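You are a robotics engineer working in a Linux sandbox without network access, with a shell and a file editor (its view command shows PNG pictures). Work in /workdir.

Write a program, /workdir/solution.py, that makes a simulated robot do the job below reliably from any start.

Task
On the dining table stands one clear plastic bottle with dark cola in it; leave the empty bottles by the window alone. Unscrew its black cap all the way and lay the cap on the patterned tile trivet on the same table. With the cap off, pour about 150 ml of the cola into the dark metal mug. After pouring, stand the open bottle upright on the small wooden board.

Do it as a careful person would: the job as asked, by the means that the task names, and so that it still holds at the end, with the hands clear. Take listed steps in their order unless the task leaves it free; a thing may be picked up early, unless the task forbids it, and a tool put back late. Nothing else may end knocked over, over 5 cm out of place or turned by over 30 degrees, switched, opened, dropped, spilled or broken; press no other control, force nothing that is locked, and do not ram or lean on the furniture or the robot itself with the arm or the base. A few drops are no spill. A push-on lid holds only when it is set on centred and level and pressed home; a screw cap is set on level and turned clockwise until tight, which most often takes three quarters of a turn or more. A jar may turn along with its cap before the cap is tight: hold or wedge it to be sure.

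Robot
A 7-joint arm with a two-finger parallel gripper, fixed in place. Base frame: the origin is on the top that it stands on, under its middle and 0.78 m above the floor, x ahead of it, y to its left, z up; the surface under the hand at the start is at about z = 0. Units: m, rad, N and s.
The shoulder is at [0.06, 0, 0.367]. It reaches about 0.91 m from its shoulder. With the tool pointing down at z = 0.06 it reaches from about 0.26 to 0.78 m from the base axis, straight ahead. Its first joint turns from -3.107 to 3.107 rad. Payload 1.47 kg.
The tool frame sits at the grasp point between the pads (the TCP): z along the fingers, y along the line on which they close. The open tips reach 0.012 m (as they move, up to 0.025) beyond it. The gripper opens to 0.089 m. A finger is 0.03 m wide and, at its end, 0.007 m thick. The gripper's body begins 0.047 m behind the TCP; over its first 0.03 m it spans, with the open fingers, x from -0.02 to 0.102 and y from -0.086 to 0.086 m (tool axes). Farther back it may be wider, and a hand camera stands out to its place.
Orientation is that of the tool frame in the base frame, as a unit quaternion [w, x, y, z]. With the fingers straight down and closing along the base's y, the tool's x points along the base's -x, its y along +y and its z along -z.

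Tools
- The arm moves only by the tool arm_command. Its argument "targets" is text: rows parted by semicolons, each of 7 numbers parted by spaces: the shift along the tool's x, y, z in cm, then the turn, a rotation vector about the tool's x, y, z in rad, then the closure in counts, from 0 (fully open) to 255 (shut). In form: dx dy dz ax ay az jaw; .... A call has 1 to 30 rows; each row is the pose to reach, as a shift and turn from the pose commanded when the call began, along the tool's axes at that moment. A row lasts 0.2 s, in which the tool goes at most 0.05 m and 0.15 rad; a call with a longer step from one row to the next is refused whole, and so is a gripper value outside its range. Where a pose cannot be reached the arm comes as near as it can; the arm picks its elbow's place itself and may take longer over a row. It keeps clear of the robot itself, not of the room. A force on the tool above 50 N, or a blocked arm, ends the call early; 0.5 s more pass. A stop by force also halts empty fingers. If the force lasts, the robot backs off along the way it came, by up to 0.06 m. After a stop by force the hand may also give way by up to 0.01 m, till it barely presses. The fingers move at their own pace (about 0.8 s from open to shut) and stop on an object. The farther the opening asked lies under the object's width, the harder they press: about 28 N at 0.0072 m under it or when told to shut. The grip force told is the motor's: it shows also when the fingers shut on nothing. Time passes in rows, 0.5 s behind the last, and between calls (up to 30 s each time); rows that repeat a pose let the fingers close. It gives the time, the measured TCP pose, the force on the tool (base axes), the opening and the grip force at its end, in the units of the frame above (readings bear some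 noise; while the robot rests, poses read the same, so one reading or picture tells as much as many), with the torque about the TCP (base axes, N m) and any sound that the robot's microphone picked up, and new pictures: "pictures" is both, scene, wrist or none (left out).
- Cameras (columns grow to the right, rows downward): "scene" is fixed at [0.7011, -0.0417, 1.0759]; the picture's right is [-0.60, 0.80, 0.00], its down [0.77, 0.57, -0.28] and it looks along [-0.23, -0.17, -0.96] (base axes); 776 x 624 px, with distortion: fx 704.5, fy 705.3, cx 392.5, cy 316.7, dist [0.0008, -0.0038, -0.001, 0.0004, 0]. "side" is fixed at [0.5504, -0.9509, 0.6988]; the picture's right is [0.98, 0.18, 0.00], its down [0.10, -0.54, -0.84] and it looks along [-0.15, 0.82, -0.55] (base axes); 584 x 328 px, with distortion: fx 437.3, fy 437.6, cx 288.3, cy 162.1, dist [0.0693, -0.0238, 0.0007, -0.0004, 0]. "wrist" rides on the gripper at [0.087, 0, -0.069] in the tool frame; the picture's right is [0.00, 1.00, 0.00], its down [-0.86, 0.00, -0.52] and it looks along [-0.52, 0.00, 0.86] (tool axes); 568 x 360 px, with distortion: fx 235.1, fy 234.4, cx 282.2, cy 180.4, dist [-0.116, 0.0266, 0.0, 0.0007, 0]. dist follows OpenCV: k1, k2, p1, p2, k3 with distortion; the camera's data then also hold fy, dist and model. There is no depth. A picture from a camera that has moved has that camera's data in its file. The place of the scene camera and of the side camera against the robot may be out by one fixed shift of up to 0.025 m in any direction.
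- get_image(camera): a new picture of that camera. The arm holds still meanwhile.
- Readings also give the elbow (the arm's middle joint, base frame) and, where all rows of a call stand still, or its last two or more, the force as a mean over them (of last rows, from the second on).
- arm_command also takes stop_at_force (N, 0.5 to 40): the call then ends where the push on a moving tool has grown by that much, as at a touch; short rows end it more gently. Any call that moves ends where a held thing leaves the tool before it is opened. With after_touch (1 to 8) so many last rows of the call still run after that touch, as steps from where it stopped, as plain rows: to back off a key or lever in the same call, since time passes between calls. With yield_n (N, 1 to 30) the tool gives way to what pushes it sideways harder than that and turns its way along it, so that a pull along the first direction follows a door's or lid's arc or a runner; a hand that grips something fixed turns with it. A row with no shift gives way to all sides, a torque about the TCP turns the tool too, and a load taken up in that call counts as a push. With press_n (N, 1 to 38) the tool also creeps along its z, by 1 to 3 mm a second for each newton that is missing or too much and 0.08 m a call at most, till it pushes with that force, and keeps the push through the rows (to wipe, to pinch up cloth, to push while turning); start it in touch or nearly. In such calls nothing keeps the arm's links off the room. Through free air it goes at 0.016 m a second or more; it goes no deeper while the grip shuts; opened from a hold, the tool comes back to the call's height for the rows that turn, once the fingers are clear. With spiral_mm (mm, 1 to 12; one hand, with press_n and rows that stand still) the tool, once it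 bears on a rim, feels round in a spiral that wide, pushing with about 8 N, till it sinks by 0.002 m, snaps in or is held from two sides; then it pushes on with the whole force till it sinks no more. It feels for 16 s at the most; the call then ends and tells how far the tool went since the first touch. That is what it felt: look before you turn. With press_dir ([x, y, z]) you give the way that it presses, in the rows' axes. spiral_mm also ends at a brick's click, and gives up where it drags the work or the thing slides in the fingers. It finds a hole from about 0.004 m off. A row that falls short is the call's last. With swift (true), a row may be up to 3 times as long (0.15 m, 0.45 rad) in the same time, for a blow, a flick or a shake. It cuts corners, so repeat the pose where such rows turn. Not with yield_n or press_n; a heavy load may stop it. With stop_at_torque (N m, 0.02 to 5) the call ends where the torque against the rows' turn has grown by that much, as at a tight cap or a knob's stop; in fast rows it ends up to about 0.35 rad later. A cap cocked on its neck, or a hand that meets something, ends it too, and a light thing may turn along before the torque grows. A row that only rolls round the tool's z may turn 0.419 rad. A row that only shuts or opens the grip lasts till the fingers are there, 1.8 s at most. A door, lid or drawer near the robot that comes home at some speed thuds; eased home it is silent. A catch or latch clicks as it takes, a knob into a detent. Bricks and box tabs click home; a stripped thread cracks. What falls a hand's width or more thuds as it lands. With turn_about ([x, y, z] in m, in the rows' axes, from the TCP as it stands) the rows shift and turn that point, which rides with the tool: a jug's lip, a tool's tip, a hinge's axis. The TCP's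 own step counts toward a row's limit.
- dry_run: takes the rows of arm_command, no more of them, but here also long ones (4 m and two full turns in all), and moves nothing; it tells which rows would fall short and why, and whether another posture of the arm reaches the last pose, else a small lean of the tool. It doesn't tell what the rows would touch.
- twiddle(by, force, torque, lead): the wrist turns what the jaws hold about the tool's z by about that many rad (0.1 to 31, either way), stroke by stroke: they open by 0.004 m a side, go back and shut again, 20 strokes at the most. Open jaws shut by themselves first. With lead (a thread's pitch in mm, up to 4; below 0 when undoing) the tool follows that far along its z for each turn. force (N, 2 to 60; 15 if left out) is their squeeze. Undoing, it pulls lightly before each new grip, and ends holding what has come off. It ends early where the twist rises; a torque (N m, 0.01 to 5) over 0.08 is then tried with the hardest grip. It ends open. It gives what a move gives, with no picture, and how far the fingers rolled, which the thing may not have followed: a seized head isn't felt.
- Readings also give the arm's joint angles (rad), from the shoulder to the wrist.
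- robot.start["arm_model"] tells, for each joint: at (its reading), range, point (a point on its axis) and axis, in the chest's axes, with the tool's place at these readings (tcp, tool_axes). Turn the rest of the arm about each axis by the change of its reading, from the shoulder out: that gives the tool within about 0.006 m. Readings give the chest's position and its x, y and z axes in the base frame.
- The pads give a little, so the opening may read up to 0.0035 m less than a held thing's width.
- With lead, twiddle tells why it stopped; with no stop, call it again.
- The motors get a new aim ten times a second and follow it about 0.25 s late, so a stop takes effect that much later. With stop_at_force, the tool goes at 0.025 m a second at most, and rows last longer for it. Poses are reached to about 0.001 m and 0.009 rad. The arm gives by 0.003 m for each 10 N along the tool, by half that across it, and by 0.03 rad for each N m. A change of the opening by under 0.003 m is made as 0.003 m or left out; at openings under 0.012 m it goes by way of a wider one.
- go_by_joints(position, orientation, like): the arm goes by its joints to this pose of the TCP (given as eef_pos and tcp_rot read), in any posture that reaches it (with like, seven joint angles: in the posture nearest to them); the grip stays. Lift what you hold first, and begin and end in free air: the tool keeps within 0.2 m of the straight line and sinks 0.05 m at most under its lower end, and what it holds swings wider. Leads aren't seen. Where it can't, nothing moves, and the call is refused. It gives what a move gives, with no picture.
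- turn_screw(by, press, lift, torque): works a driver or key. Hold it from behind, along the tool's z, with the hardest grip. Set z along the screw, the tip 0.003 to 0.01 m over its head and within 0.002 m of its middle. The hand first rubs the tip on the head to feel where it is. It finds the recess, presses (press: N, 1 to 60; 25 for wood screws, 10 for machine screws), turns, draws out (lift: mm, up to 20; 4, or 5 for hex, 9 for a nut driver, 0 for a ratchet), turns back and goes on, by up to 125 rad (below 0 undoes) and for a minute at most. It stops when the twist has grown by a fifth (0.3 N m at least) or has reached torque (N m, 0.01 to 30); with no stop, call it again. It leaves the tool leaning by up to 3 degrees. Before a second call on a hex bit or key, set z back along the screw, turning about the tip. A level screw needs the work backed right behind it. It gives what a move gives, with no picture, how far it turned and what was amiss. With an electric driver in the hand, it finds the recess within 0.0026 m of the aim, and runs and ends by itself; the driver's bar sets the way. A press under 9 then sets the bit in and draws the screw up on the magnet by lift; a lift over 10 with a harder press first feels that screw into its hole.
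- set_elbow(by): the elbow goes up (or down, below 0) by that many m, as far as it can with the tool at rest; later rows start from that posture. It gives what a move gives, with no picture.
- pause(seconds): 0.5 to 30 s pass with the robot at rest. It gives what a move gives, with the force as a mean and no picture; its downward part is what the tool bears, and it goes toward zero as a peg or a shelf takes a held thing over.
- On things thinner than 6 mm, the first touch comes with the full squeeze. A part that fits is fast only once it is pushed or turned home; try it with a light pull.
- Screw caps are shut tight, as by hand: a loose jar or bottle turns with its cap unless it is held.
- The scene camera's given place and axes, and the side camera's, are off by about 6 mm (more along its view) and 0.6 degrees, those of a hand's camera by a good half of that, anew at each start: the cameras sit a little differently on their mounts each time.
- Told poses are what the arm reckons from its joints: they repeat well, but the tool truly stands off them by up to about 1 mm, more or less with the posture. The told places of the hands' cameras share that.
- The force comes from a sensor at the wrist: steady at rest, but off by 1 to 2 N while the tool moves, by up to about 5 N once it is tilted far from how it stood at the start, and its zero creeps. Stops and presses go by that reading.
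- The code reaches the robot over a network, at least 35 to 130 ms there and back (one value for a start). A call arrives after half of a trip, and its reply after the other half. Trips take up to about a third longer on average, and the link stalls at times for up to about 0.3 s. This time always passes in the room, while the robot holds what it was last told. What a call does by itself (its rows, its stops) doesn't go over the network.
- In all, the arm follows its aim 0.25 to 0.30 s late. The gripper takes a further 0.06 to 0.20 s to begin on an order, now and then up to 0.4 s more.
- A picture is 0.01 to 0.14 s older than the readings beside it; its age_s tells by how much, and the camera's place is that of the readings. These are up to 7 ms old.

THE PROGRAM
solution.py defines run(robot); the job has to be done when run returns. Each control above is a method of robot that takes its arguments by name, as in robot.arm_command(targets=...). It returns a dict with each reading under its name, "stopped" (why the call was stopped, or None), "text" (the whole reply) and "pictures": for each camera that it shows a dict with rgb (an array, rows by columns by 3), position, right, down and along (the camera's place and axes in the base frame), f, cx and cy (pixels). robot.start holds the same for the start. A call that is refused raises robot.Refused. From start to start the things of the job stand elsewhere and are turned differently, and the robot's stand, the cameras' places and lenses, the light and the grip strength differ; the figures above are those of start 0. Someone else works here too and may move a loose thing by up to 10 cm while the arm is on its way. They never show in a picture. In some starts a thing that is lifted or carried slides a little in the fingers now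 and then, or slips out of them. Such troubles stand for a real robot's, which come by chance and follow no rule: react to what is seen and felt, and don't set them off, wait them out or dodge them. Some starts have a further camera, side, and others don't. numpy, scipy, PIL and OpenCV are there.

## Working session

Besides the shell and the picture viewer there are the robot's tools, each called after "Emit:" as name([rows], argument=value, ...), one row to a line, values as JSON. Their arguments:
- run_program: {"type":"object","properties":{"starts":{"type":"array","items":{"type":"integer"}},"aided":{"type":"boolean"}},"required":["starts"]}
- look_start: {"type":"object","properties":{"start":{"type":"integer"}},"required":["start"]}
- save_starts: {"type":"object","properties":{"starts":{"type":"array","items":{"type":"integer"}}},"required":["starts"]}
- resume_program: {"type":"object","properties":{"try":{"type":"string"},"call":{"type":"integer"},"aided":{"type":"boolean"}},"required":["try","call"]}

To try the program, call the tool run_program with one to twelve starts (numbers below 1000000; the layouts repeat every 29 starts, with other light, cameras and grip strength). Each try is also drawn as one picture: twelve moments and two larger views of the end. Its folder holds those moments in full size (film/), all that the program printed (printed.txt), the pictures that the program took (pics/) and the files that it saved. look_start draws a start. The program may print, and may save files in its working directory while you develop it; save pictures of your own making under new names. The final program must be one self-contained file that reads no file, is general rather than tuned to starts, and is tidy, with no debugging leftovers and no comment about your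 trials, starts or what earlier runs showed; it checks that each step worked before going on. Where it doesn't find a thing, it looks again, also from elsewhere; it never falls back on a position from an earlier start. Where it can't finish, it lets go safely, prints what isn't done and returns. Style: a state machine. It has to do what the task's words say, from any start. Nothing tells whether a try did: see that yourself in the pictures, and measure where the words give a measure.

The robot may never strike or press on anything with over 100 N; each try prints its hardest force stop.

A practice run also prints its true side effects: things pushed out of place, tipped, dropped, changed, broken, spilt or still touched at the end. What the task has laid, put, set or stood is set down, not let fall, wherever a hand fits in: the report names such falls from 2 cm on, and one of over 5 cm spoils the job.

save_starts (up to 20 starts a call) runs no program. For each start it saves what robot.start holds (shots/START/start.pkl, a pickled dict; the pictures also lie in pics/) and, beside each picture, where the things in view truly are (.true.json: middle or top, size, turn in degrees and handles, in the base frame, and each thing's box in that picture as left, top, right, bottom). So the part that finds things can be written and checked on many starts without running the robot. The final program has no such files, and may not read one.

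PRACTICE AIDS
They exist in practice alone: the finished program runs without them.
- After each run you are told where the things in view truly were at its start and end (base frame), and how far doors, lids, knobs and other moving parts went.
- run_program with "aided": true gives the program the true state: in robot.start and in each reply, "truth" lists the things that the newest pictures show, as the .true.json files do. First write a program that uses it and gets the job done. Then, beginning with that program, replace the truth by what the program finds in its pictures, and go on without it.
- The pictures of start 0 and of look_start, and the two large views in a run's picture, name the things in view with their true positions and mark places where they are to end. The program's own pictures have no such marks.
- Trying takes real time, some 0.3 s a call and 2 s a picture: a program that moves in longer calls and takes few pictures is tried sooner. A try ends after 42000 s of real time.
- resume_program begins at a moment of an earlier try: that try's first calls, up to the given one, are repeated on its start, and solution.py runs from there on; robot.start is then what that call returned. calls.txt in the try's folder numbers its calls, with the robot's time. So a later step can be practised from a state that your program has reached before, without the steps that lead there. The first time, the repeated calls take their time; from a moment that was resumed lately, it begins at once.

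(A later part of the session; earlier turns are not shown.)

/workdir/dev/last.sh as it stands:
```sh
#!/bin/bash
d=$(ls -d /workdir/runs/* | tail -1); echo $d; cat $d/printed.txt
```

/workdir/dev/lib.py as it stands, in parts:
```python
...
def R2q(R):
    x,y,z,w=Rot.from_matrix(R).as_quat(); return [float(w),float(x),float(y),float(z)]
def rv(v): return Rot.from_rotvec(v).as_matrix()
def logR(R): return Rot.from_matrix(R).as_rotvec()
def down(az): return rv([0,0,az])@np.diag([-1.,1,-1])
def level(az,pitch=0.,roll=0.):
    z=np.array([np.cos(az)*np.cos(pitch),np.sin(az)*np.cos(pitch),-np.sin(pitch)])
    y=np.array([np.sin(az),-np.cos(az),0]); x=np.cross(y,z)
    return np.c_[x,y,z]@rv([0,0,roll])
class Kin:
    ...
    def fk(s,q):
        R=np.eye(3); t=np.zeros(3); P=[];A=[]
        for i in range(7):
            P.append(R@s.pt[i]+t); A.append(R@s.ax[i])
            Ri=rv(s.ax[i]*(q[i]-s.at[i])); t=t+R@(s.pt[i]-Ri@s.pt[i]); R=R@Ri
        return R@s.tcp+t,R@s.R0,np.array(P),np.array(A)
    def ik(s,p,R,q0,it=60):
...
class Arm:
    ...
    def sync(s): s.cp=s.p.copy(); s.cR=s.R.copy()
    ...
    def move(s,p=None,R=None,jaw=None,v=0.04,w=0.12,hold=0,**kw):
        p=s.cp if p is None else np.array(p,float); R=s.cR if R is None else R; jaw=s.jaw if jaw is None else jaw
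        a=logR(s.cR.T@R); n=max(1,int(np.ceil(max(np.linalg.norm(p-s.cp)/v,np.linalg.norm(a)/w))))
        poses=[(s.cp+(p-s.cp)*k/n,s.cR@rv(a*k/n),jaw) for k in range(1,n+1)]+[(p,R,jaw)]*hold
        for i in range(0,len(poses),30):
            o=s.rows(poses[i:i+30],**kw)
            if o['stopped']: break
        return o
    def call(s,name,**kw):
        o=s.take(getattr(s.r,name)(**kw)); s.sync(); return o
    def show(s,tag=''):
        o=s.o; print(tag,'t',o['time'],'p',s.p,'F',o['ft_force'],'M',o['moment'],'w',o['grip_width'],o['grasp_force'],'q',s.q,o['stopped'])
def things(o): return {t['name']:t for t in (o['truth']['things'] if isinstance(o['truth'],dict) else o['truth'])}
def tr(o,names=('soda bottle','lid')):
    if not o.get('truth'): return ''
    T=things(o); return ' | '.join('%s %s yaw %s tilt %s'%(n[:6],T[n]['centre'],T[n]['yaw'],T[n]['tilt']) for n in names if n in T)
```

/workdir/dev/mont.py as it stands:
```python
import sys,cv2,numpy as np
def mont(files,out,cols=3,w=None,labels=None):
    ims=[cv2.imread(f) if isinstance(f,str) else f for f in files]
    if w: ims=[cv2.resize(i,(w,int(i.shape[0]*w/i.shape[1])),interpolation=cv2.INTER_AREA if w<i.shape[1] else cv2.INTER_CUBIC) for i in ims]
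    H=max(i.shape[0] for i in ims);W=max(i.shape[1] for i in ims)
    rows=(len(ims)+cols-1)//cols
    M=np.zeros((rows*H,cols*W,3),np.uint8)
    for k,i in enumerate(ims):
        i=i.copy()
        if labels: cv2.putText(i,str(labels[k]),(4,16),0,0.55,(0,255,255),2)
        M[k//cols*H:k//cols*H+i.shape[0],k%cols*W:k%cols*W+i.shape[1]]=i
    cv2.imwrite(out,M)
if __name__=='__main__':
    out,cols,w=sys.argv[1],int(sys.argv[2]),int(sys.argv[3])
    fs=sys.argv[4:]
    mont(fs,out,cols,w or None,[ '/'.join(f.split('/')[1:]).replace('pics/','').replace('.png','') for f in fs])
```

```bash
cd /workdir; dev/last.sh | sed 's/ q \[.*//' | paste - - | head -30 | cut -c1-260
```

```text
/workdir/runs/007_start0	 t 5.0 p [ 0.5803 -0.4496  0.2487] F [0.1, 0.0, 0.5] M [-0.02, 0.01, 0.0] w 0.0887 0.1
grip t 8.9 p [ 0.58   -0.4499  0.2567] F [0.0, 0.4, 0.0] M [0.01, 0.03, 0.0] w 0.0377 28.3	     [0.0014 0.0037 0.0003] soda b [0.58, -0.45, 0.129] yaw 0.0 tilt 0 | lid [0.58, -0.45, 0.245] yaw 0.0 tilt 0
c t 10.2 p [ 0.5817 -0.4514  0.2568] F [-2.8, 3.1, 17.0] M [0.2, 0.22, 0.0] w 0.0377 27.4	     [-0.0077 -0.0035  0.0028] soda b [0.581, -0.451, 0.129] yaw 0.0 tilt 1 | lid [0.582, -0.452, 0.245] yaw 0.0 tilt 1
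c t 11.4 p [ 0.5812 -0.4514  0.2568] F [-3.2, 3.3, 24.0] M [0.28, 0.19, 0.02] w 0.0377 27.8	     [-0.0105 -0.011   0.0028] soda b [0.581, -0.451, 0.129] yaw 0.0 tilt 1 | lid [0.581, -0.452, 0.245] yaw 0.0 tilt 0
c t 12.7 p [ 0.5807 -0.4508  0.2568] F [-3.1, 3.1, 25.3] M [0.24, 0.22, 0.0] w 0.0377 27.6	     [-0.0156 -0.0134  0.0028] soda b [0.581, -0.451, 0.129] yaw 0.0 tilt 0 | lid [0.581, -0.451, 0.245] yaw 0.0 tilt 0
c t 14.0 p [ 0.5803 -0.4505  0.2567] F [-2.5, 2.2, 25.0] M [-0.11, 0.02, 0.01] w 0.0377 27.9	     [-0.0126 -0.0166  0.0047] soda b [0.58, -0.451, 0.129] yaw 0.0 tilt 0 | lid [0.581, -0.451, 0.245] yaw 0.0 tilt 0
c t 15.2 p [ 0.5799 -0.4497  0.2567] F [-2.0, 1.2, 24.6] M [-0.04, -0.11, 0.18] w 0.0377 27.4	     [-0.0163 -0.0152  0.0028] soda b [0.58, -0.45, 0.129] yaw 0.0 tilt 0 | lid [0.58, -0.45, 0.244] yaw 0.0 tilt 0
c t 16.5 p [ 0.5799 -0.4496  0.2567] F [1.5, -0.7, 24.9] M [-0.05, -0.06, 0.1] w 0.0377 27.7	     [-0.0171 -0.0171  0.0003] soda b [0.58, -0.45, 0.129] yaw 0.0 tilt 0 | lid [0.58, -0.45, 0.244] yaw 0.0 tilt 0
turn t 17.3 p [ 0.5798 -0.4498  0.2569] F [1.8, -0.4, 25.3] M [0.11, -0.12, -0.22] w 0.0377 27.9	     [-0.0159 -0.0198  0.2903] soda b [0.58, -0.45, 0.129] yaw 0.0 tilt 0 | lid [0.58, -0.45, 0.245] yaw 16.0 tilt 0
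c t 18.6 p [ 0.5798 -0.4498  0.2569] F [0.6, -0.9, 24.9] M [0.13, -0.16, -0.13] w 0.0377 26.9	     [-0.0159 -0.0198  0.2942] soda b [0.58, -0.45, 0.129] yaw 0.0 tilt 0 | lid [0.58, -0.45, 0.245] yaw 16.0 tilt 0
turn t 19.4 p [ 0.5797 -0.4499  0.2571] F [1.6, -1.9, 25.2] M [0.25, 0.04, -0.07] w 0.0377 27.5	     [-0.0161 -0.02    0.5932] soda b [0.58, -0.45, 0.129] yaw 0.0 tilt 0 | lid [0.58, -0.45, 0.245] yaw 34.0 tilt 0
c t 20.7 p [ 0.5797 -0.4499  0.2571] F [-1.1, 0.9, 25.7] M [0.22, -0.01, -0.05] w 0.0377 27.8	     [-0.0161 -0.02    0.5952] soda b [0.58, -0.45, 0.129] yaw 0.0 tilt 0 | lid [0.58, -0.45, 0.245] yaw 34.0 tilt 0
turn t 21.6 p [ 0.5798 -0.45    0.2572] F [-0.2, 0.3, 25.4] M [0.4, -0.11, -0.06] w 0.0377 27.9	     [-0.015  -0.0165  0.8975] soda b [0.58, -0.45, 0.129] yaw 0.0 tilt 0 | lid [0.58, -0.45, 0.245] yaw 51.0 tilt 0
c t 22.8 p [ 0.5799 -0.4501  0.2572] F [-1.1, 1.5, 24.4] M [0.04, -0.07, 0.02] w 0.0377 27.5	     [-0.0123 -0.0153  0.8975] soda b [0.58, -0.45, 0.129] yaw 0.0 tilt 0 | lid [0.58, -0.45, 0.245] yaw 51.0 tilt 0
c t 24.1 p [ 0.5799 -0.45    0.2572] F [0.7, -0.3, 24.8] M [0.02, -0.03, 0.03] w 0.0377 27.9	     [-0.0143 -0.0146  0.8975] soda b [0.58, -0.45, 0.129] yaw 0.0 tilt 0 | lid [0.58, -0.45, 0.245] yaw 51.0 tilt 0
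c t 25.3 p [ 0.5798 -0.45    0.2572] F [3.8, -2.7, 11.8] M [-0.2, -0.28, 0.01] w 0.0377 27.9	     [-0.0123 -0.0153  0.8975] soda b [0.58, -0.45, 0.129] yaw 0.0 tilt 0 | lid [0.58, -0.45, 0.245] yaw 51.0 tilt 0
c t 26.6 p [ 0.5799 -0.4501  0.2572] F [-0.5, 0.3, 11.1] M [-0.12, -0.23, -0.03] w 0.0377 27.2	     [-0.0109 -0.0114  0.8956] soda b [0.58, -0.45, 0.129] yaw 0.0 tilt 0 | lid [0.58, -0.45, 0.245] yaw 51.0 tilt 0
turn t 27.5 p [ 0.5798 -0.4501  0.2571] F [-0.9, 0.4, 11.4] M [-0.07, -0.21, -0.03] w 0.0377 28.0	     [-0.0092 -0.0125  1.198 ] soda b [0.58, -0.45, 0.129] yaw 0.0 tilt 0 | lid [0.58, -0.45, 0.245] yaw 68.0 tilt 0
turn t 28.5 p [ 0.5797 -0.4499  0.2573] F [2.2, -1.7, 10.9] M [0.11, -0.22, -0.05] w 0.0377 27.9	     [-0.0144 -0.0134  1.4992] soda b [0.58, -0.45, 0.129] yaw 1.0 tilt 0 | lid [0.58, -0.45, 0.245] yaw 85.0 tilt 0
turn t 29.3 p [ 0.5798 -0.4499  0.2575] F [0.5, -1.6, 11.0] M [0.15, -0.21, -0.05] w 0.0377 27.9	     [-0.0129 -0.0148  1.7972] soda b [0.58, -0.45, 0.129] yaw 1.0 tilt 0 | lid [0.58, -0.45, 0.246] yaw 103.0 tilt 0
c t 30.6 p [ 0.5799 -0.4492  0.2577] F [2.1, -1.2, 3.2] M [-0.02, -0.39, -0.03] w 0.0377 28.0	     [-0.0137 -0.017   1.7972] soda b [0.58, -0.45, 0.129] yaw 1.0 tilt 0 | lid [0.58, -0.449, 0.246] yaw 103.0 tilt 0
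c t 31.9 p [ 0.5802 -0.4496  0.2578] F [1.3, -1.0, 2.7] M [0.03, -0.37, -0.03] w 0.0377 27.8	     [-0.0094 -0.0186  1.7972] soda b [0.58, -0.45, 0.129] yaw 1.0 tilt 0 | lid [0.58, -0.45, 0.246] yaw 103.0 tilt 0
c t 33.1 p [ 0.5801 -0.4492  0.2578] F [1.4, -0.7, 2.4] M [0.05, -0.28, -0.04] w 0.0377 27.4	     [-0.0126 -0.0272  1.7972] soda b [0.58, -0.45, 0.129] yaw 1.0 tilt 0 | lid [0.58, -0.449, 0.246] yaw 103.0 tilt 0
c t 34.4 p [ 0.5801 -0.4496  0.2577] F [2.1, -0.9, 2.6] M [0.04, -0.32, -0.04] w 0.0377 28.2	     [-0.0104 -0.028   1.7972] soda b [0.58, -0.45, 0.129] yaw 1.0 tilt 0 | lid [0.58, -0.45, 0.246] yaw 104.0 tilt 0
c t 35.6 p [ 0.5801 -0.4498  0.2577] F [0.8, -0.9, 2.8] M [0.02, -0.32, -0.03] w 0.0377 27.8	     [-0.0104 -0.028   1.7955] soda b [0.58, -0.45, 0.129] yaw 1.0 tilt 0 | lid [0.58, -0.45, 0.246] yaw 104.0 tilt 0
turn t 36.7 p [ 0.5801 -0.4492  0.2582] F [1.0, -0.5, 3.3] M [0.19, 0.0, -0.03] w 0.0377 27.8	     [-0.0054 -0.0365  2.4028] soda b [0.58, -0.45, 0.129] yaw 1.0 tilt 0 | lid [0.58, -0.449, 0.246] yaw 138.0 tilt 0
turn t 37.8 p [ 0.5794 -0.4492  0.2585] F [0.4, -0.6, 2.7] M [0.16, 0.17, -0.01] w 0.0377 28.1	     [-0.0115 -0.031   2.9964] soda b [0.58, -0.449, 0.129] yaw 2.0 tilt 0 | lid [0.58, -0.449, 0.247] yaw 173.0 tilt 0
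turn t 38.9 p [ 0.5797 -0.449   0.2588] F [1.2, -0.1, 2.2] M [-0.05, 0.26, -0.01] w 0.0377 28.4	     [ 0.0154  0.0178 -2.6808] soda b [0.581, -0.449, 0.129] yaw 3.0 tilt 0 | lid [0.58, -0.449, 0.247] yaw -152.0 tilt 0
turn t 40.0 p [ 0.58   -0.4489  0.2596] F [0.6, 0.3, 3.1] M [0.03, 0.28, -0.03] w 0.0377 27.3	     [ 0.0181  0.0139 -2.0844] soda b [0.58, -0.449, 0.129] yaw 3.0 tilt 0 | lid [0.58, -0.449, 0.247] yaw -118.0 tilt 0
```

```bash
cd /workdir
cat > dev/t1.py <<'E'
exec(open('dev/lib.py').read())
st=pickle.load(open('shots/0/start.pkl','rb')); K=Kin(st)
def follow(q,p1,R1,n=40):
    p0,R0,_,_=K.fk(q); a=logR(R0.T@R1)
    for k in range(1,n+1): q,e=K.ik(p0+(p1-p0)*k/n,R0@rv(a*k/n),q)
    return q
q=np.array([-0.51,0.922,-0.41,0.946,0.332,1.328,3.005]); p,R,P,A=K.fk(q); print(p)
print(follow(q,p,rv([0,0,2.0])@R),'real [-0.689  0.976 -0.08   0.799  0.106  1.381  1.101]')
q2=follow(follow(q,p,rv([0,0,2.1])@R),p+[0,0,.01],rv([0,0,4.2])@R); print(q2,'real [-0.833  0.904  0.234  0.908 -0.169  1.353 -0.991]')
print(K.fk(np.zeros(7)))
E
python3 dev/t1.py; python3 dev/mont.py view/a.png 2 900 shots/{4,8,10,9}/pics/000_side.png
```

```text
[ 0.5793 -0.4499  0.2481]
[-0.6714  0.8878 -0.0845  0.9544  0.0696  1.3009  1.1109] real [-0.689  0.976 -0.08   0.799  0.106  1.381  1.101]
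[-0.8483  0.9043  0.2747  0.9175 -0.2205  1.3455 -0.9712] real [-0.833  0.904  0.234  0.908 -0.169  1.353 -0.991]
(array([-0.0409,  0.0003,  1.2493]), array([[-1.    , -0.0002,  0.    ],
       [ 0.0002, -1.    ,  0.0001],
       [ 0.    ,  0.0001,  1.    ]]), array([[ 0.06  ,  0.0002,  0.367 ],
       [ 0.06  ,  0.0002,  0.367 ],
       [ 0.06  ,  0.0002,  0.66  ],
       [ 0.1125,  0.0001,  0.66  ],
       [ 0.035 ,  0.0002,  1.0025],
       [ 0.035 ,  0.0002,  1.0025],
       [-0.0409,  0.0002,  1.0995]]), array([[ 0.    ,  0.    ,  1.    ],
       [-0.    ,  1.    ,  0.    ],
       [-0.    ,  0.    ,  1.    ],
       [ 0.0001,  1.    , -0.    ],
       [ 0.    ,  0.0001,  1.    ],
       [ 0.0001,  1.    , -0.0001],
       [ 0.    ,  0.0001,  1.    ]]))
```

View /workdir/view/a.png

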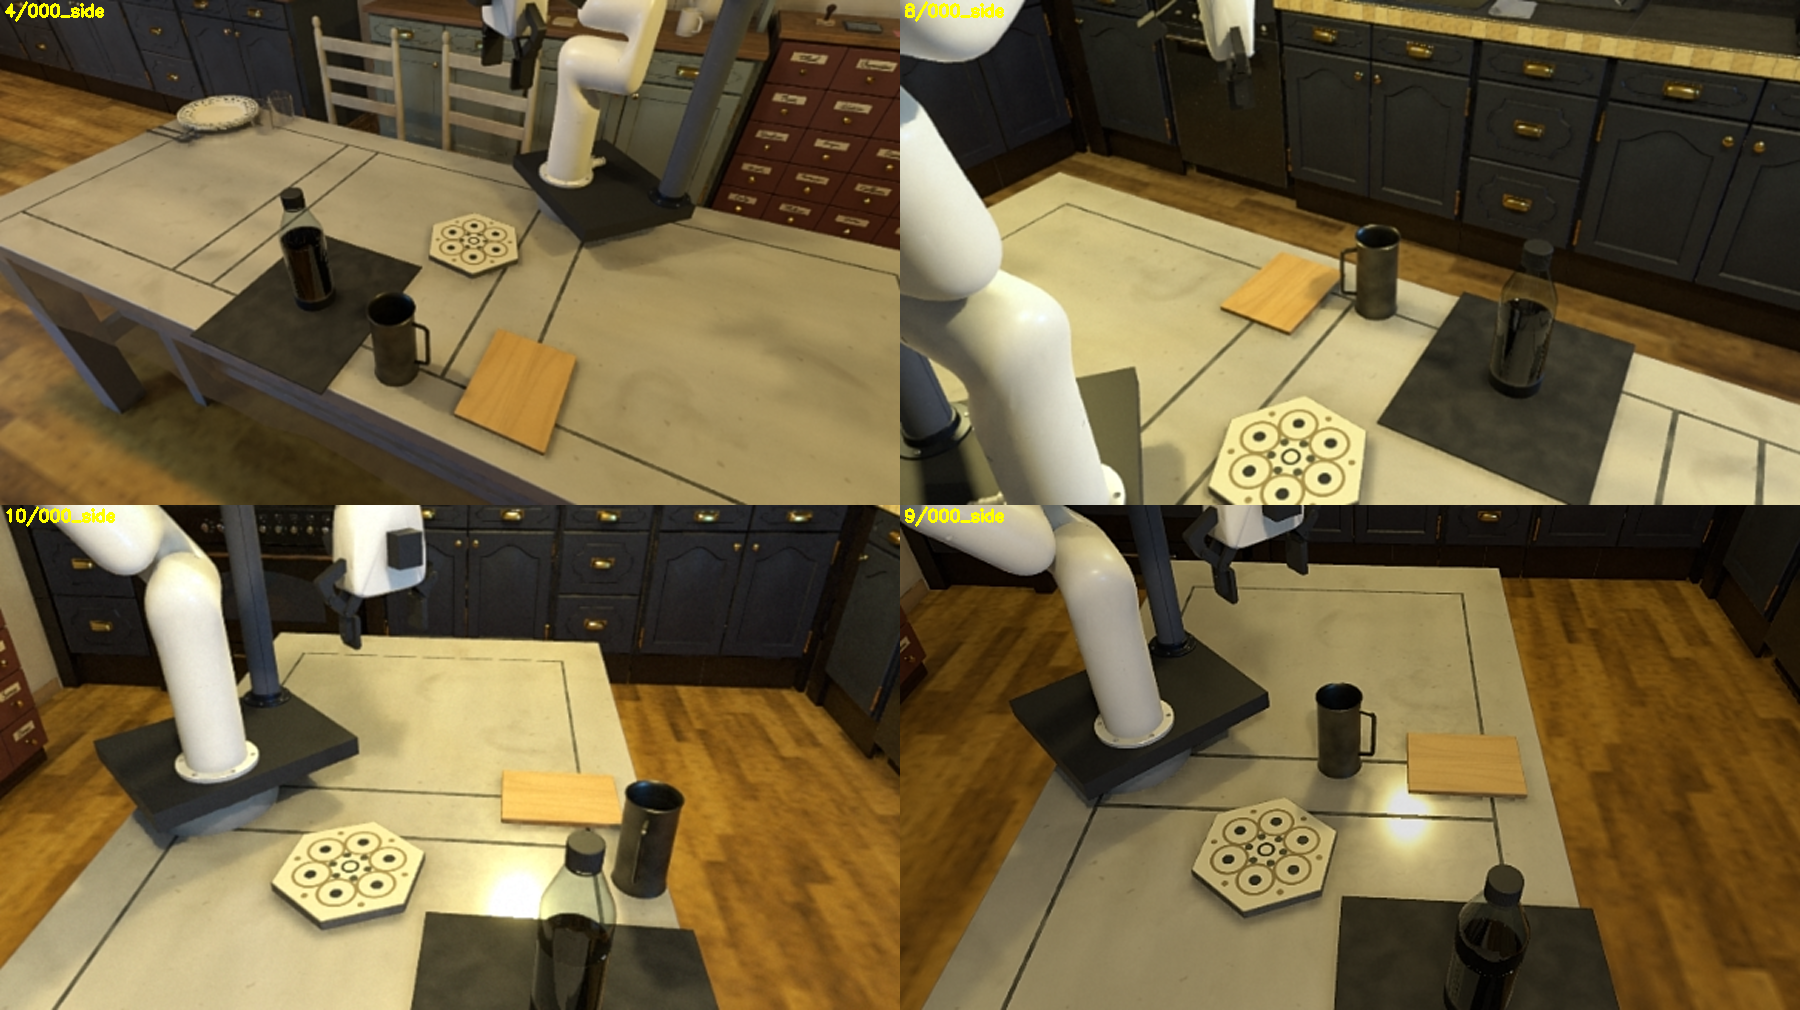

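```bash
cd /workdir; cat > dev/e3.py <<'E'
def run(robot):
    a=Arm(robot); K=Kin(robot.start)
    T=things(robot.start); b=np.array(T['soda bottle']['centre']); cap=np.r_[b[:2],0.257]
    az=np.arctan2(b[1],b[0]-0.06); R0=down(az+0.35)
    def rep(tag): a.show(tag); print('    ',logR(a.R@R0.T),tr(a.o))
    def upright():
        x=a.R[:,0]; return down(np.arctan2(-x[1],-x[0]))
    a.move(cap+[0,0,0.05],R0,pictures='wrist'); a.sync(); a.move(cap,R0,v=0.02,pictures='none'); a.sync(); a.move(cap,R0,pictures='none'); a.move(jaw=255,pictures='wrist'); rep('grip')
    def centre(f):
        for k in range(8):
            F=np.array(a.o['ft_force']); F[2]=0
            a.sync(); a.move(np.r_[cap[:2],a.p[2]]*0.5+a.p*0.5+0.0003*F,upright(),hold=2,press_n=f,pictures='none'); rep('c')
            if np.hypot(*a.o['ft_force'][:2])<1.5 and abs(a.o['ft_force'][2]-f)<3: break
    centre(25)
    for k in range(2):
        a.sync(); a.move(R=a.R@rv([0,0,-0.35]),w=0.36,pictures='none'); rep('turn')
    centre(3)
    for k in range(8):
        if a.q[6]<-0.4:
            a.sync(); a.move(jaw=100,pictures='none')
            for j in range(2): a.move(R=a.cR@rv([0,0,2.6]),w=0.4,pictures='none')
            a.move(jaw=255,pictures='none'); rep('regrip')
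        a.sync(); a.move(np.r_[cap[:2],a.p[2]+0.0013],upright(),pictures='none'); a.move(R=a.cR@rv([0,0,-2.4]),w=0.4,press_n=3,pictures='none'); rep('turn')
        a.sync(); p=a.p.copy(); a.move(p+[0,0,0.005],hold=2,pictures='none'); rep('pull')
        if a.o['ft_force'][2]>-2: break
        a.move(p,pictures='none')
    a.move(a.p+[0,0,0.03],v=0.01,pictures='both'); rep('off')
    tv=np.array([0.325,0.071,0.06])
    a.move([tv[0],tv[1],0.28],pictures='none'); a.move(tv,pictures='both'); rep('above')
    a.move(tv-[0,0,0.04],stop_at_force=3,pictures='none'); rep('touch')
    a.move(jaw=60,pictures='none'); a.move(a.p+[0,0,0.25],pictures='both'); rep('up')
    for k in range(12):
        o=a.call('pause',seconds=10); print(o['time'],o['mean force'])
E
cat dev/lib.py dev/e3.py > solution.py
```

```text
(no output)
```

Emit:
run_program(starts=[1], aided=true)

```text
start 1: the program ran to its end; ended at 237 s after 88 calls; force stops 1, the hardest at 92 N; side effects: none; picture: runs/008_start1/film.png
truly, at the start (base frame, m): soda bottle middle [0.693, 0.127, 0.129], turned 45.0 degrees; middle pewter measure middle [0.502, 0.329, 0.075], turned 144.0 degrees; small board middle [0.396, 0.452, 0.006], turned 45.0 degrees; lid middle [0.693, 0.127, 0.245], turned 45.0 degrees
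truly, at the end (base frame, m): soda bottle middle [0.323, 0.08, 0.14], turned 80.0 degrees; middle pewter measure middle [0.502, 0.329, 0.075], turned 144.0 degrees; small board middle [0.396, 0.452, 0.006], turned 45.0 degrees; lid middle [0.323, 0.08, 0.256], turned 81.0 degrees
.0 tilt 1
pull t 92.4 p [0.6922 0.1276 0.2487] F [-1.2, 2.3, -3.6] M [0.48, 0.16, 0.04] w 0.0367 28.3 q [ 2.7   -0.997 -2.025  1.248 -0.855  1.393  0.805] None
     [ 0.0172 -0.0138  2.3932] soda b [0.691, 0.13, 0.13] yaw -61.0 tilt 2 | lid [0.693, 0.127, 0.245] yaw -61.0 tilt 2
turn t 96.2 p [0.6917 0.1246 0.2493] F [-3.3, 0.1, 4.7] M [-0.28, 0.62, -0.04] w 0.0367 28.0 q [ 2.651 -1.157 -1.773  1.222 -1.114  1.55  -1.517] None
     [-0.0166  0.0022 -1.4923] soda b [0.685, 0.129, 0.13] yaw 77.0 tilt 3 | lid [0.691, 0.126, 0.246] yaw 77.0 tilt 3
pull t 97.5 p [0.6916 0.1248 0.2493] F [-2.4, -0.1, -2.0] M [-0.2, 0.52, -0.04] w 0.0367 27.5 q [ 2.651 -1.155 -1.773  1.223 -1.115  1.55  -1.517] None
     [-0.016   0.0001 -1.4905] soda b [0.685, 0.129, 0.13] yaw 77.0 tilt 3 | lid [0.691, 0.126, 0.246] yaw 77.0 tilt 3
off t 99.8 p [0.6922 0.1263 0.2762] F [-0.2, 0.1, -7.8] M [-0.08, -0.08, -0.01] w 0.0367 27.6 q [ 2.655 -1.122 -1.752  1.204 -1.101  1.574 -1.522] None
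     [-0.0007 -0.0139 -1.4923] soda b [0.688, 0.131, 0.157] yaw 77.0 tilt 2 | lid [0.691, 0.127, 0.273] yaw 77.0 tilt 2
above t 104.5 p [0.3357 0.0744 0.2482] F [-1.3, 0.2, -1.3] M [-0.06, 0.16, -0.01] w 0.0436 27.5 q [ 1.47  -1.204 -1.066  2.698 -0.976  1.435 -1.107] stopped in row 3: the force on the tool passed its limit at 92 N (the readings are from after the stop); the commanded pose is now the measured one
     [ 0.0081 -0.0046 -1.5012] soda b [0.329, 0.08, 0.141] yaw 80.0 tilt 3 | lid [0.334, 0.079, 0.257] yaw 80.0 tilt 3
touch t 105.6 p [0.3352 0.0744 0.2485] F [-0.6, 0.1, -4.5] M [-0.08, 0.05, -0.01] w 0.0432 27.7 q [ 1.466 -1.201 -1.061  2.702 -0.976  1.433 -1.107] stopped in row 1: the force on the tool changed by as much as was asked; the commanded pose now lies on the row's line, as far along as the tool got
     [ 0.0078 -0.0115 -1.4994] soda b [0.328, 0.08, 0.141] yaw 80.0 tilt 3 | lid [0.333, 0.079, 0.257] yaw 80.0 tilt 3
up t 109.9 p [0.3347 0.0734 0.4978] F [0.0, 0.2, 0.0] M [-0.03, 0.01, -0.01] w 0.068 0.0 q [ 1.592 -0.988 -0.628  2.051 -0.562  1.916 -1.192] None
     [ 0.0078 -0.0115 -1.4994] soda b [0.323, 0.08, 0.14] yaw 80.0 tilt 0 | lid [0.323, 0.08, 0.256] yaw 81.0 tilt 0
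120.5 [0.07, 0.27, -0.26]
131.2 [0.02, 0.35, -0.19]
141.8 [0.03, 0.37, -0.24]
152.4 [0.08, 0.33, -0.3]
163.0 [0.18, 0.39, -0.42]
173.6 [0.21, 0.41, -0.41]
184.2 [0.15, 0.48, -0.43]
194.8 [0.24, 0.54, -0.42]
205.4 [0.33, 0.52, -0.39]
216.0 [0.32, 0.48, -0.41]
226.6 [0.32, 0.5, -0.39]
237.2 [0.35, 0.48, -0.45]
```

```bash
cd /workdir; dev/last.sh | tail -n +2 | sed 's/ q \[.*\]//' | paste - - | head -32 | cut -c1-260
```

```text
grip t 6.7 p [0.6931 0.1268 0.2572] F [0.4, -0.5, 0.2] M [0.06, 0.0, 0.01] w 0.0376 27.8 None	     [-0.003   0.0033 -0.0013] soda b [0.693, 0.127, 0.129] yaw 45.0 tilt 0 | lid [0.693, 0.127, 0.245] yaw 45.0 tilt 0
c t 8.0 p [0.6937 0.128  0.2572] F [-3.0, -2.8, 20.6] M [-0.21, 0.27, 0.01] w 0.0376 27.6 None	     [ 0.0052 -0.011  -0.0032] soda b [0.694, 0.128, 0.129] yaw 45.0 tilt 0 | lid [0.694, 0.129, 0.245] yaw 45.0 tilt 0
c t 9.2 p [0.694  0.1274 0.2572] F [-2.1, -2.6, 24.2] M [-0.08, 0.07, 0.0] w 0.0376 27.9 None	     [ 0.0022 -0.0077  0.0006] soda b [0.694, 0.127, 0.129] yaw 45.0 tilt 0 | lid [0.694, 0.128, 0.245] yaw 45.0 tilt 0
c t 10.5 p [0.6929 0.1267 0.257 ] F [-1.4, -2.3, 25.3] M [0.07, -0.12, 0.03] w 0.0376 27.4 None	     [ 0.0032 -0.0116 -0.0013] soda b [0.693, 0.127, 0.129] yaw 45.0 tilt 0 | lid [0.693, 0.127, 0.244] yaw 45.0 tilt 0
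c t 11.8 p [0.6932 0.1268 0.257 ] F [-0.8, -1.3, 24.9] M [0.02, -0.2, 0.04] w 0.0376 27.2 None	     [-0.0005  0.0019 -0.0013] soda b [0.693, 0.127, 0.129] yaw 45.0 tilt 0 | lid [0.693, 0.127, 0.244] yaw 45.0 tilt 0
c t 13.1 p [0.6932 0.1268 0.257 ] F [2.5, 0.5, 24.2] M [-0.07, -0.14, 0.04] w 0.0376 27.0 None	     [-0.0019 -0.0005 -0.0013] soda b [0.693, 0.127, 0.129] yaw 45.0 tilt 0 | lid [0.693, 0.127, 0.244] yaw 45.0 tilt 0
c t 14.3 p [0.6933 0.1268 0.257 ] F [-2.3, -0.3, 24.7] M [-0.18, -0.12, -0.02] w 0.0376 27.9 None	     [-0.0011  0.0038  0.0006] soda b [0.693, 0.127, 0.129] yaw 45.0 tilt 0 | lid [0.693, 0.127, 0.244] yaw 45.0 tilt 0
c t 15.6 p [0.6932 0.1268 0.257 ] F [2.5, 0.7, 24.2] M [-0.18, -0.1, -0.01] w 0.0376 27.3 None	     [-0.0005  0.0019 -0.0013] soda b [0.693, 0.127, 0.129] yaw 45.0 tilt 0 | lid [0.693, 0.127, 0.244] yaw 45.0 tilt 0
c t 16.9 p [0.6931 0.1268 0.2569] F [0.1, -0.6, 24.8] M [-0.11, -0.04, -0.03] w 0.0376 27.8 None	     [-0.0019 -0.0005 -0.0051] soda b [0.693, 0.127, 0.129] yaw 45.0 tilt 0 | lid [0.693, 0.127, 0.244] yaw 45.0 tilt 0
turn t 18.1 p [0.6926 0.1294 0.257 ] F [3.6, 3.0, 24.0] M [-0.14, -0.17, -0.02] w 0.0376 27.6 None	     [ 0.0049 -0.0028  0.11  ] soda b [0.693, 0.13, 0.129] yaw 52.0 tilt 0 | lid [0.693, 0.13, 0.245] yaw 52.0 tilt 0
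turn t 19.1 p [0.6922 0.1279 0.2572] F [3.7, 4.4, 25.6] M [0.03, -0.15, 0.01] w 0.0376 27.8 None	     [ 0.0113 -0.0031  0.1138] soda b [0.693, 0.129, 0.129] yaw 52.0 tilt 1 | lid [0.692, 0.128, 0.245] yaw 52.0 tilt 1
c t 20.0 p [0.6926 0.1275 0.2573] F [3.1, 4.4, 18.6] M [0.22, -0.15, 0.0] w 0.0376 28.0 None	     [ 0.0088 -0.0017  0.1119] soda b [0.693, 0.129, 0.129] yaw 52.0 tilt 1 | lid [0.692, 0.128, 0.245] yaw 52.0 tilt 0
c t 20.8 p [0.6924 0.1272 0.2571] F [3.1, 4.2, 18.9] M [0.23, -0.08, -0.02] w 0.0376 28.0 None	     [ 0.0088 -0.0017  0.11  ] soda b [0.693, 0.129, 0.129] yaw 52.0 tilt 1 | lid [0.692, 0.128, 0.245] yaw 52.0 tilt 1
c t 21.7 p [0.6922 0.1273 0.2571] F [2.7, 4.2, 19.2] M [0.23, -0.04, -0.03] w 0.0376 27.7 None	     [0.0082 0.0002 0.11  ] soda b [0.693, 0.129, 0.129] yaw 52.0 tilt 1 | lid [0.692, 0.128, 0.245] yaw 52.0 tilt 1
c t 22.8 p [0.6923 0.127  0.2572] F [2.8, 4.1, 19.2] M [0.28, -0.09, 0.01] w 0.0376 27.9 None	     [0.0077 0.0022 0.1075] soda b [0.692, 0.129, 0.129] yaw 52.0 tilt 1 | lid [0.692, 0.127, 0.245] yaw 52.0 tilt 1
c t 23.7 p [0.6922 0.1269 0.2572] F [2.4, 4.1, 19.4] M [0.25, 0.01, -0.04] w 0.0376 27.8 None	     [0.0085 0.0066 0.1056] soda b [0.692, 0.129, 0.129] yaw 52.0 tilt 1 | lid [0.692, 0.127, 0.245] yaw 52.0 tilt 1
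c t 24.5 p [0.6921 0.1269 0.2572] F [2.5, 4.0, 19.5] M [0.22, 0.06, -0.04] w 0.0376 28.4 None	     [0.0085 0.0066 0.1056] soda b [0.692, 0.129, 0.129] yaw 52.0 tilt 1 | lid [0.692, 0.127, 0.245] yaw 52.0 tilt 1
c t 25.4 p [0.6921 0.1268 0.2572] F [2.5, 4.0, 19.3] M [0.14, 0.02, -0.02] w 0.0376 27.7 None	     [0.0085 0.0066 0.1056] soda b [0.692, 0.129, 0.129] yaw 53.0 tilt 1 | lid [0.692, 0.127, 0.245] yaw 53.0 tilt 1
c t 26.3 p [0.6924 0.1263 0.2573] F [2.6, 4.0, 19.3] M [0.1, 0.02, -0.02] w 0.0376 27.9 None	     [0.0047 0.0055 0.1056] soda b [0.692, 0.128, 0.13] yaw 53.0 tilt 1 | lid [0.692, 0.127, 0.245] yaw 53.0 tilt 1
regrip t 34.0 p [0.6915 0.1225 0.2432] F [2.5, 0.7, 2.2] M [0.09, -0.21, -0.03] w 0.0392 27.0 None	     [0.0036 0.0186 1.1897] soda b [0.691, 0.13, 0.13] yaw 53.0 tilt 1 | lid [0.689, 0.13, 0.245] yaw 53.0 tilt 1
turn t 37.6 p [0.6916 0.1268 0.2455] F [-1.5, 0.0, 4.4] M [-0.08, 0.0, -0.04] w 0.0373 27.6 None	     [-0.0046 -0.0041 -2.6863] soda b [0.687, 0.12, 0.129] yaw -168.0 tilt 0 | lid [0.687, 0.12, 0.245] yaw -167.0 tilt 0
pull t 38.9 p [0.6918 0.1263 0.2456] F [0.0, 0.3, -6.3] M [0.0, -0.03, -0.01] w 0.0373 27.8 None	     [-0.0072 -0.0049 -2.6907] soda b [0.687, 0.12, 0.129] yaw -168.0 tilt 0 | lid [0.687, 0.12, 0.245] yaw -168.0 tilt 0
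turn t 42.7 p [0.6945 0.1238 0.2464] F [1.4, -2.9, 4.0] M [-0.36, -0.15, -0.04] w 0.0373 26.5 None	     [-0.0056 -0.0099 -0.2874] soda b [0.702, 0.125, 0.13] yaw -30.0 tilt 1 | lid [0.702, 0.126, 0.245] yaw -30.0 tilt 1
pull t 43.9 p [0.6934 0.1251 0.247 ] F [1.1, -2.2, -2.8] M [-0.37, -0.25, -0.04] w 0.0373 26.3 None	     [-0.0119 -0.0096 -0.2874] soda b [0.702, 0.125, 0.13] yaw -30.0 tilt 1 | lid [0.701, 0.128, 0.245] yaw -30.0 tilt 1
regrip t 52.3 p [0.6949 0.1256 0.2474] F [3.6, -0.8, 2.5] M [-0.09, -0.55, -0.03] w 0.0367 27.7 None	     [-0.013  -0.0143  0.789 ] soda b [0.698, 0.123, 0.13] yaw -30.0 tilt 2 | lid [0.694, 0.123, 0.245] yaw -30.0 tilt 2
turn t 55.3 p [0.6932 0.1241 0.2477] F [2.8, -4.6, 3.2] M [-0.85, -0.67, -0.07] w 0.0367 27.4 None	     [ 0.0033 -0.0345 -3.0965] soda b [0.696, 0.122, 0.13] yaw 109.0 tilt 2 | lid [0.696, 0.126, 0.245] yaw 109.0 tilt 2
pull t 56.6 p [0.691  0.1283 0.2475] F [0.1, -0.1, -7.5] M [0.0, 0.0, 0.0] w 0.0367 28.1 None	     [-0.031   0.0074 -3.0927] soda b [0.691, 0.13, 0.13] yaw 109.0 tilt 1 | lid [0.693, 0.13, 0.245] yaw 109.0 tilt 1
turn t 60.6 p [0.6945 0.124  0.2481] F [2.3, -2.3, 3.9] M [-0.41, -0.28, 0.02] w 0.0367 27.8 None	     [-0.004  -0.016  -0.6942] soda b [0.694, 0.123, 0.13] yaw -114.0 tilt 2 | lid [0.691, 0.125, 0.245] yaw -114.0 tilt 1
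pull t 61.9 p [0.6937 0.1249 0.2481] F [1.9, -1.6, -3.2] M [-0.35, -0.36, 0.02] w 0.0367 27.7 None	     [-0.0065 -0.0146 -0.6922] soda b [0.694, 0.124, 0.13] yaw -114.0 tilt 2 | lid [0.69, 0.126, 0.245] yaw -114.0 tilt 2
regrip t 70.6 p [0.6937 0.1267 0.247 ] F [1.9, -1.5, 2.4] M [-0.23, -0.25, 0.0] w 0.0373 27.4 None	     [-0.0081 -0.0085  0.39  ] soda b [0.695, 0.124, 0.13] yaw -113.0 tilt 1 | lid [0.692, 0.126, 0.245] yaw -113.0 tilt 1
turn t 73.5 p [0.6904 0.1313 0.2477] F [-1.8, 3.2, 3.9] M [0.55, 0.39, -0.02] w 0.0373 28.1 None	     [ 0.0373 -0.0278  2.7916] soda b [0.69, 0.136, 0.13] yaw 24.0 tilt 2 | lid [0.691, 0.132, 0.245] yaw 24.0 tilt 2
pull t 74.8 p [0.6899 0.1307 0.2477] F [-0.8, 3.2, -3.0] M [0.62, 0.18, -0.01] w 0.0373 28.3 None	     [ 0.0353 -0.0313  2.7916] soda b [0.69, 0.135, 0.13] yaw 24.0 tilt 2 | lid [0.691, 0.131, 0.245] yaw 24.0 tilt 2
```

```bash
cd /workdir; grep -o '^[a-z]* t [0-9.]*\|q \[.*' runs/008_start1/printed.txt | paste - - | sed -n '1,2p;9,12p;19,22p' | cut -c1-300; python3 -c "
import pickle
for s in range(0,12): print(pickle.load(open(f'shots/{s}/start.pkl','rb'))['joint angles'])"
```

```text
grip t 6.7	q [ 2.658 -1.121 -1.808  1.22  -1.066  1.525 -3.019] None
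c t 8.0	q [ 2.648 -1.121 -1.803  1.237 -1.073  1.508 -3.011] None
c t 16.9	q [ 2.656 -1.122 -1.805  1.222 -1.072  1.524 -3.014] None
turn t 18.1	q [ 2.644 -1.381 -1.44   1.21  -1.435  1.754 -3.063] None
turn t 19.1	q [ 2.66  -1.494 -1.281  1.215 -1.593  1.861 -3.061] None
c t 20.0	q [ 2.662 -1.492 -1.283  1.211 -1.592  1.861 -3.061] None
c t 26.3	q [ 2.669 -1.487 -1.286  1.199 -1.588  1.868 -3.06 ] None
regrip t 34.0	q [ 2.669 -1.529 -1.265  1.21  -1.635  1.888  2.136] None
turn t 37.6	q [ 2.648 -1.457 -1.365  1.225 -1.534  1.808 -0.258] None
pull t 38.9	q [ 2.646 -1.457 -1.365  1.223 -1.532  1.808 -0.255] None
[-0.927, -0.283, 0.073, 2.15, 0.021, 1.276, 2.278]
[1.463, -0.96, -0.808, 2.023, -0.66, 1.831, -2.416]
[1.445, -0.688, -0.846, 1.897, -0.497, 1.719, -2.494]
[0.944, 0.086, 0.117, 1.58, -0.009, 1.477, -2.08]
[0.623, -0.206, 0.073, 1.829, 0.016, 1.518, -2.449]
[1.276, -1.012, -0.803, 2.271, -0.661, 1.681, -2.452]
[1.213, -0.679, -0.668, 2.262, -0.403, 1.456, -2.429]
[1.08, -0.517, -0.414, 2.152, -0.201, 1.471, -2.405]
[0.754, -0.188, 0.117, 1.887, 0.023, 1.443, -2.278]
[1.363, -0.829, -0.672, 2.124, -0.482, 1.707, -2.344]
[1.127, -0.614, -0.585, 2.314, -0.333, 1.37, -2.443]
[-1.625, -0.806, 0.771, 2.051, 0.532, 1.709, 2.192]
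```

```bash
cd /workdir
cat > dev/e3.py <<'E'
def run(robot):
    a=Arm(robot); K=Kin(robot.start)
    T=things(robot.start); b=np.array(T['soda bottle']['centre']); cap=np.r_[b[:2],0.257]
    az=np.arctan2(b[1],b[0]-0.06); R0=down(az+0.35)
    def rep(tag): a.show(tag); print('    ',logR(a.R@R0.T),tr(a.o))
    def upright():
        x=a.R[:,0]; return down(np.arctan2(-x[1],-x[0]))
    q,e=K.ik(cap+[0,0,0.05],R0,[az,0.9,0,1.0,0,1.3,2.8])
    o=a.call('go_by_joints',position=list(cap+[0,0,0.05]),orientation=R2q(R0),like=list(q)); rep('above')
    a.sync(); a.move(cap,R0,v=0.02,pictures='none'); a.sync(); a.move(cap,R0,pictures='none'); a.move(jaw=255,pictures='wrist'); rep('grip')
    def centre(f):
        for k in range(8):
            F=np.array(a.o['ft_force']); F[2]=0
            a.sync(); a.move(np.r_[cap[:2],a.p[2]]*0.5+a.p*0.5+0.0002*F,upright(),hold=2,press_n=f,pictures='none'); rep('c')
            if np.hypot(*a.o['ft_force'][:2])<1.5 and abs(a.o['ft_force'][2]-f)<3: break
    centre(25)
    for k in range(2):
        a.sync(); a.move(R=a.R@rv([0,0,-0.35]),w=0.36,pictures='none'); rep('turn')
    centre(3)
    for k in range(8):
        if a.q[6]<-0.4:
            a.sync(); a.move(jaw=100,pictures='none')
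            for j in range(2): a.move(R=a.cR@rv([0,0,2.4]),w=0.4,pictures='none')
            a.move(jaw=255,pictures='none'); rep('regrip')
        a.sync(); a.move(np.r_[cap[:2],a.p[2]+0.0003],upright(),pictures='none'); a.move(R=a.cR@rv([0,0,-2.0]),w=0.4,press_n=3,pictures='none'); rep('turn')
        a.sync(); p=a.p.copy(); a.move(p+[0,0,0.008],hold=2,pictures='none'); rep('pull')
        if a.o['ft_force'][2]>-2 and a.p[2]>p[2]+0.005: break
        a.move(p,pictures='none')
    a.move(a.p+[0,0,0.03],v=0.01,pictures='both'); rep('off')
    if a.o['ft_force'][2]<-2: return
    tv=np.array([0.325,0.071,0.065])
    a.move([tv[0],tv[1],0.28],pictures='none'); a.move(tv,pictures='both'); rep('above')
    a.move(tv-[0,0,0.04],stop_at_force=3,pictures='none'); rep('touch')
    a.move(jaw=60,pictures='none'); a.move(a.p+[0,0,0.25],pictures='both'); rep('up')
E
cat dev/lib.py dev/e3.py > solution.py
```

```text
(no output)
```

Emit:
run_program(starts=[1], aided=true)

```text
start 1: the program ran to its end; ended at 61 s after 38 calls; force stops 0; side effects: none; picture: runs/009_start1/film.png
truly, at the start (base frame, m): soda bottle middle [0.693, 0.127, 0.129], turned 45.0 degrees; middle pewter measure middle [0.502, 0.329, 0.075], turned 144.0 degrees; small board middle [0.396, 0.452, 0.006], turned 45.0 degrees; lid middle [0.693, 0.127, 0.245], turned 45.0 degrees
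truly, at the end (base frame, m): soda bottle middle [0.692, 0.127, 0.129], turned 79.0 degrees; middle pewter measure middle [0.502, 0.329, 0.075], turned 144.0 degrees; small board middle [0.396, 0.452, 0.006], turned 45.0 degrees; lid middle [0.325, 0.073, 0.028], turned 69.0 degrees; tile trivet middle [0.325, 0.071, 0.008], turned 67.0 degrees
0.01] w 0.0376 28.1 q [-0.241  0.775  0.681  1.274 -0.489  1.248 -1.658] None
     [ 0.0046 -0.008  -1.5836] soda b [0.695, 0.124, 0.129] yaw 74.0 tilt 1 | lid [0.694, 0.125, 0.248] yaw -45.0 tilt 1
pull t 35.1 p [0.6919 0.1264 0.2604] F [0.1, 0.1, -7.6] M [-0.01, 0.01, 0.0] w 0.0376 27.6 q [-0.241  0.775  0.684  1.274 -0.482  1.258 -1.663] None
     [-0.0006  0.0021 -1.5808] soda b [0.691, 0.126, 0.13] yaw 73.0 tilt 1 | lid [0.692, 0.126, 0.248] yaw -45.0 tilt 1
regrip t 43.4 p [0.6928 0.1262 0.2562] F [0.0, -1.1, 2.0] M [-0.04, 0.01, 0.0] w 0.0373 27.5 q [ 0.319  0.679 -0.18   1.295  0.12   1.18   2.826] None
     [-0.0019 -0.0005 -0.1003] soda b [0.692, 0.125, 0.129] yaw 73.0 tilt 0 | lid [0.692, 0.126, 0.247] yaw -46.0 tilt 0
turn t 46.2 p [0.6922 0.1281 0.2569] F [-1.5, -0.9, 3.5] M [-0.02, 0.03, -0.01] w 0.0373 27.2 q [ 0.094  0.675  0.155  1.295 -0.101  1.178  0.939] None
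     [ 0.0006 -0.0023  1.9083] soda b [0.692, 0.127, 0.129] yaw 79.0 tilt 0 | lid [0.693, 0.128, 0.248] yaw 69.0 tilt 0
pull t 47.7 p [0.6928 0.1278 0.2626] F [0.2, 0.1, -0.2] M [-0.01, 0.03, 0.0] w 0.0373 27.1 q [ 0.094  0.672  0.152  1.283 -0.098  1.192  0.941] None
     [ 0.0006 -0.0022  1.902 ] soda b [0.692, 0.127, 0.129] yaw 79.0 tilt 0 | lid [0.693, 0.127, 0.253] yaw 69.0 tilt 0
off t 49.0 p [0.693  0.1271 0.2905] F [0.2, 0.1, -0.2] M [-0.01, 0.03, 0.0] w 0.0373 27.5 q [ 0.098  0.658  0.152  1.227 -0.094  1.264  0.937] None
     [ 0.0006 -0.0022  1.902 ] soda b [0.692, 0.127, 0.129] yaw 79.0 tilt 0 | lid [0.693, 0.127, 0.281] yaw 69.0 tilt 0
above t 54.5 p [0.3246 0.0731 0.0645] F [-0.2, 0.1, 0.0] M [-0.02, -0.02, 0.0] w 0.0373 27.7 q [ 0.093  0.164  0.112  2.913 -0.216  0.068  1.11 ] None
     [ 0.0013 -0.0045  1.902 ] soda b [0.692, 0.127, 0.129] yaw 79.0 tilt 0 | lid [0.325, 0.072, 0.055] yaw 69.0 tilt 0
touch t 56.6 p [0.3249 0.0726 0.0408] F [-0.1, -0.3, 0.1] M [0.03, 0.0, -0.01] w 0.0373 27.3 q [ 0.218  0.291 -0.023  2.883 -0.26  -0.035  1.147] stopped in row 2: the force on the tool changed by as much as was asked; the commanded pose now lies on the row's line, as far along as the tool got
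     [ 0.0006 -0.0022  1.902 ] soda b [0.692, 0.127, 0.129] yaw 79.0 tilt 0 | lid [0.325, 0.072, 0.032] yaw 69.0 tilt 0
up t 60.7 p [0.3234 0.0734 0.2884] F [0.1, -0.2, -0.5] M [0.02, 0.03, 0.0] w 0.068 0.1 q [ 0.01  -0.691  0.241  2.733  0.176  1.089  0.808] None
     [-0.001  -0.0051  1.902 ] soda b [0.692, 0.127, 0.129] yaw 79.0 tilt 0 | lid [0.325, 0.073, 0.028] yaw 69.0 tilt 0
```

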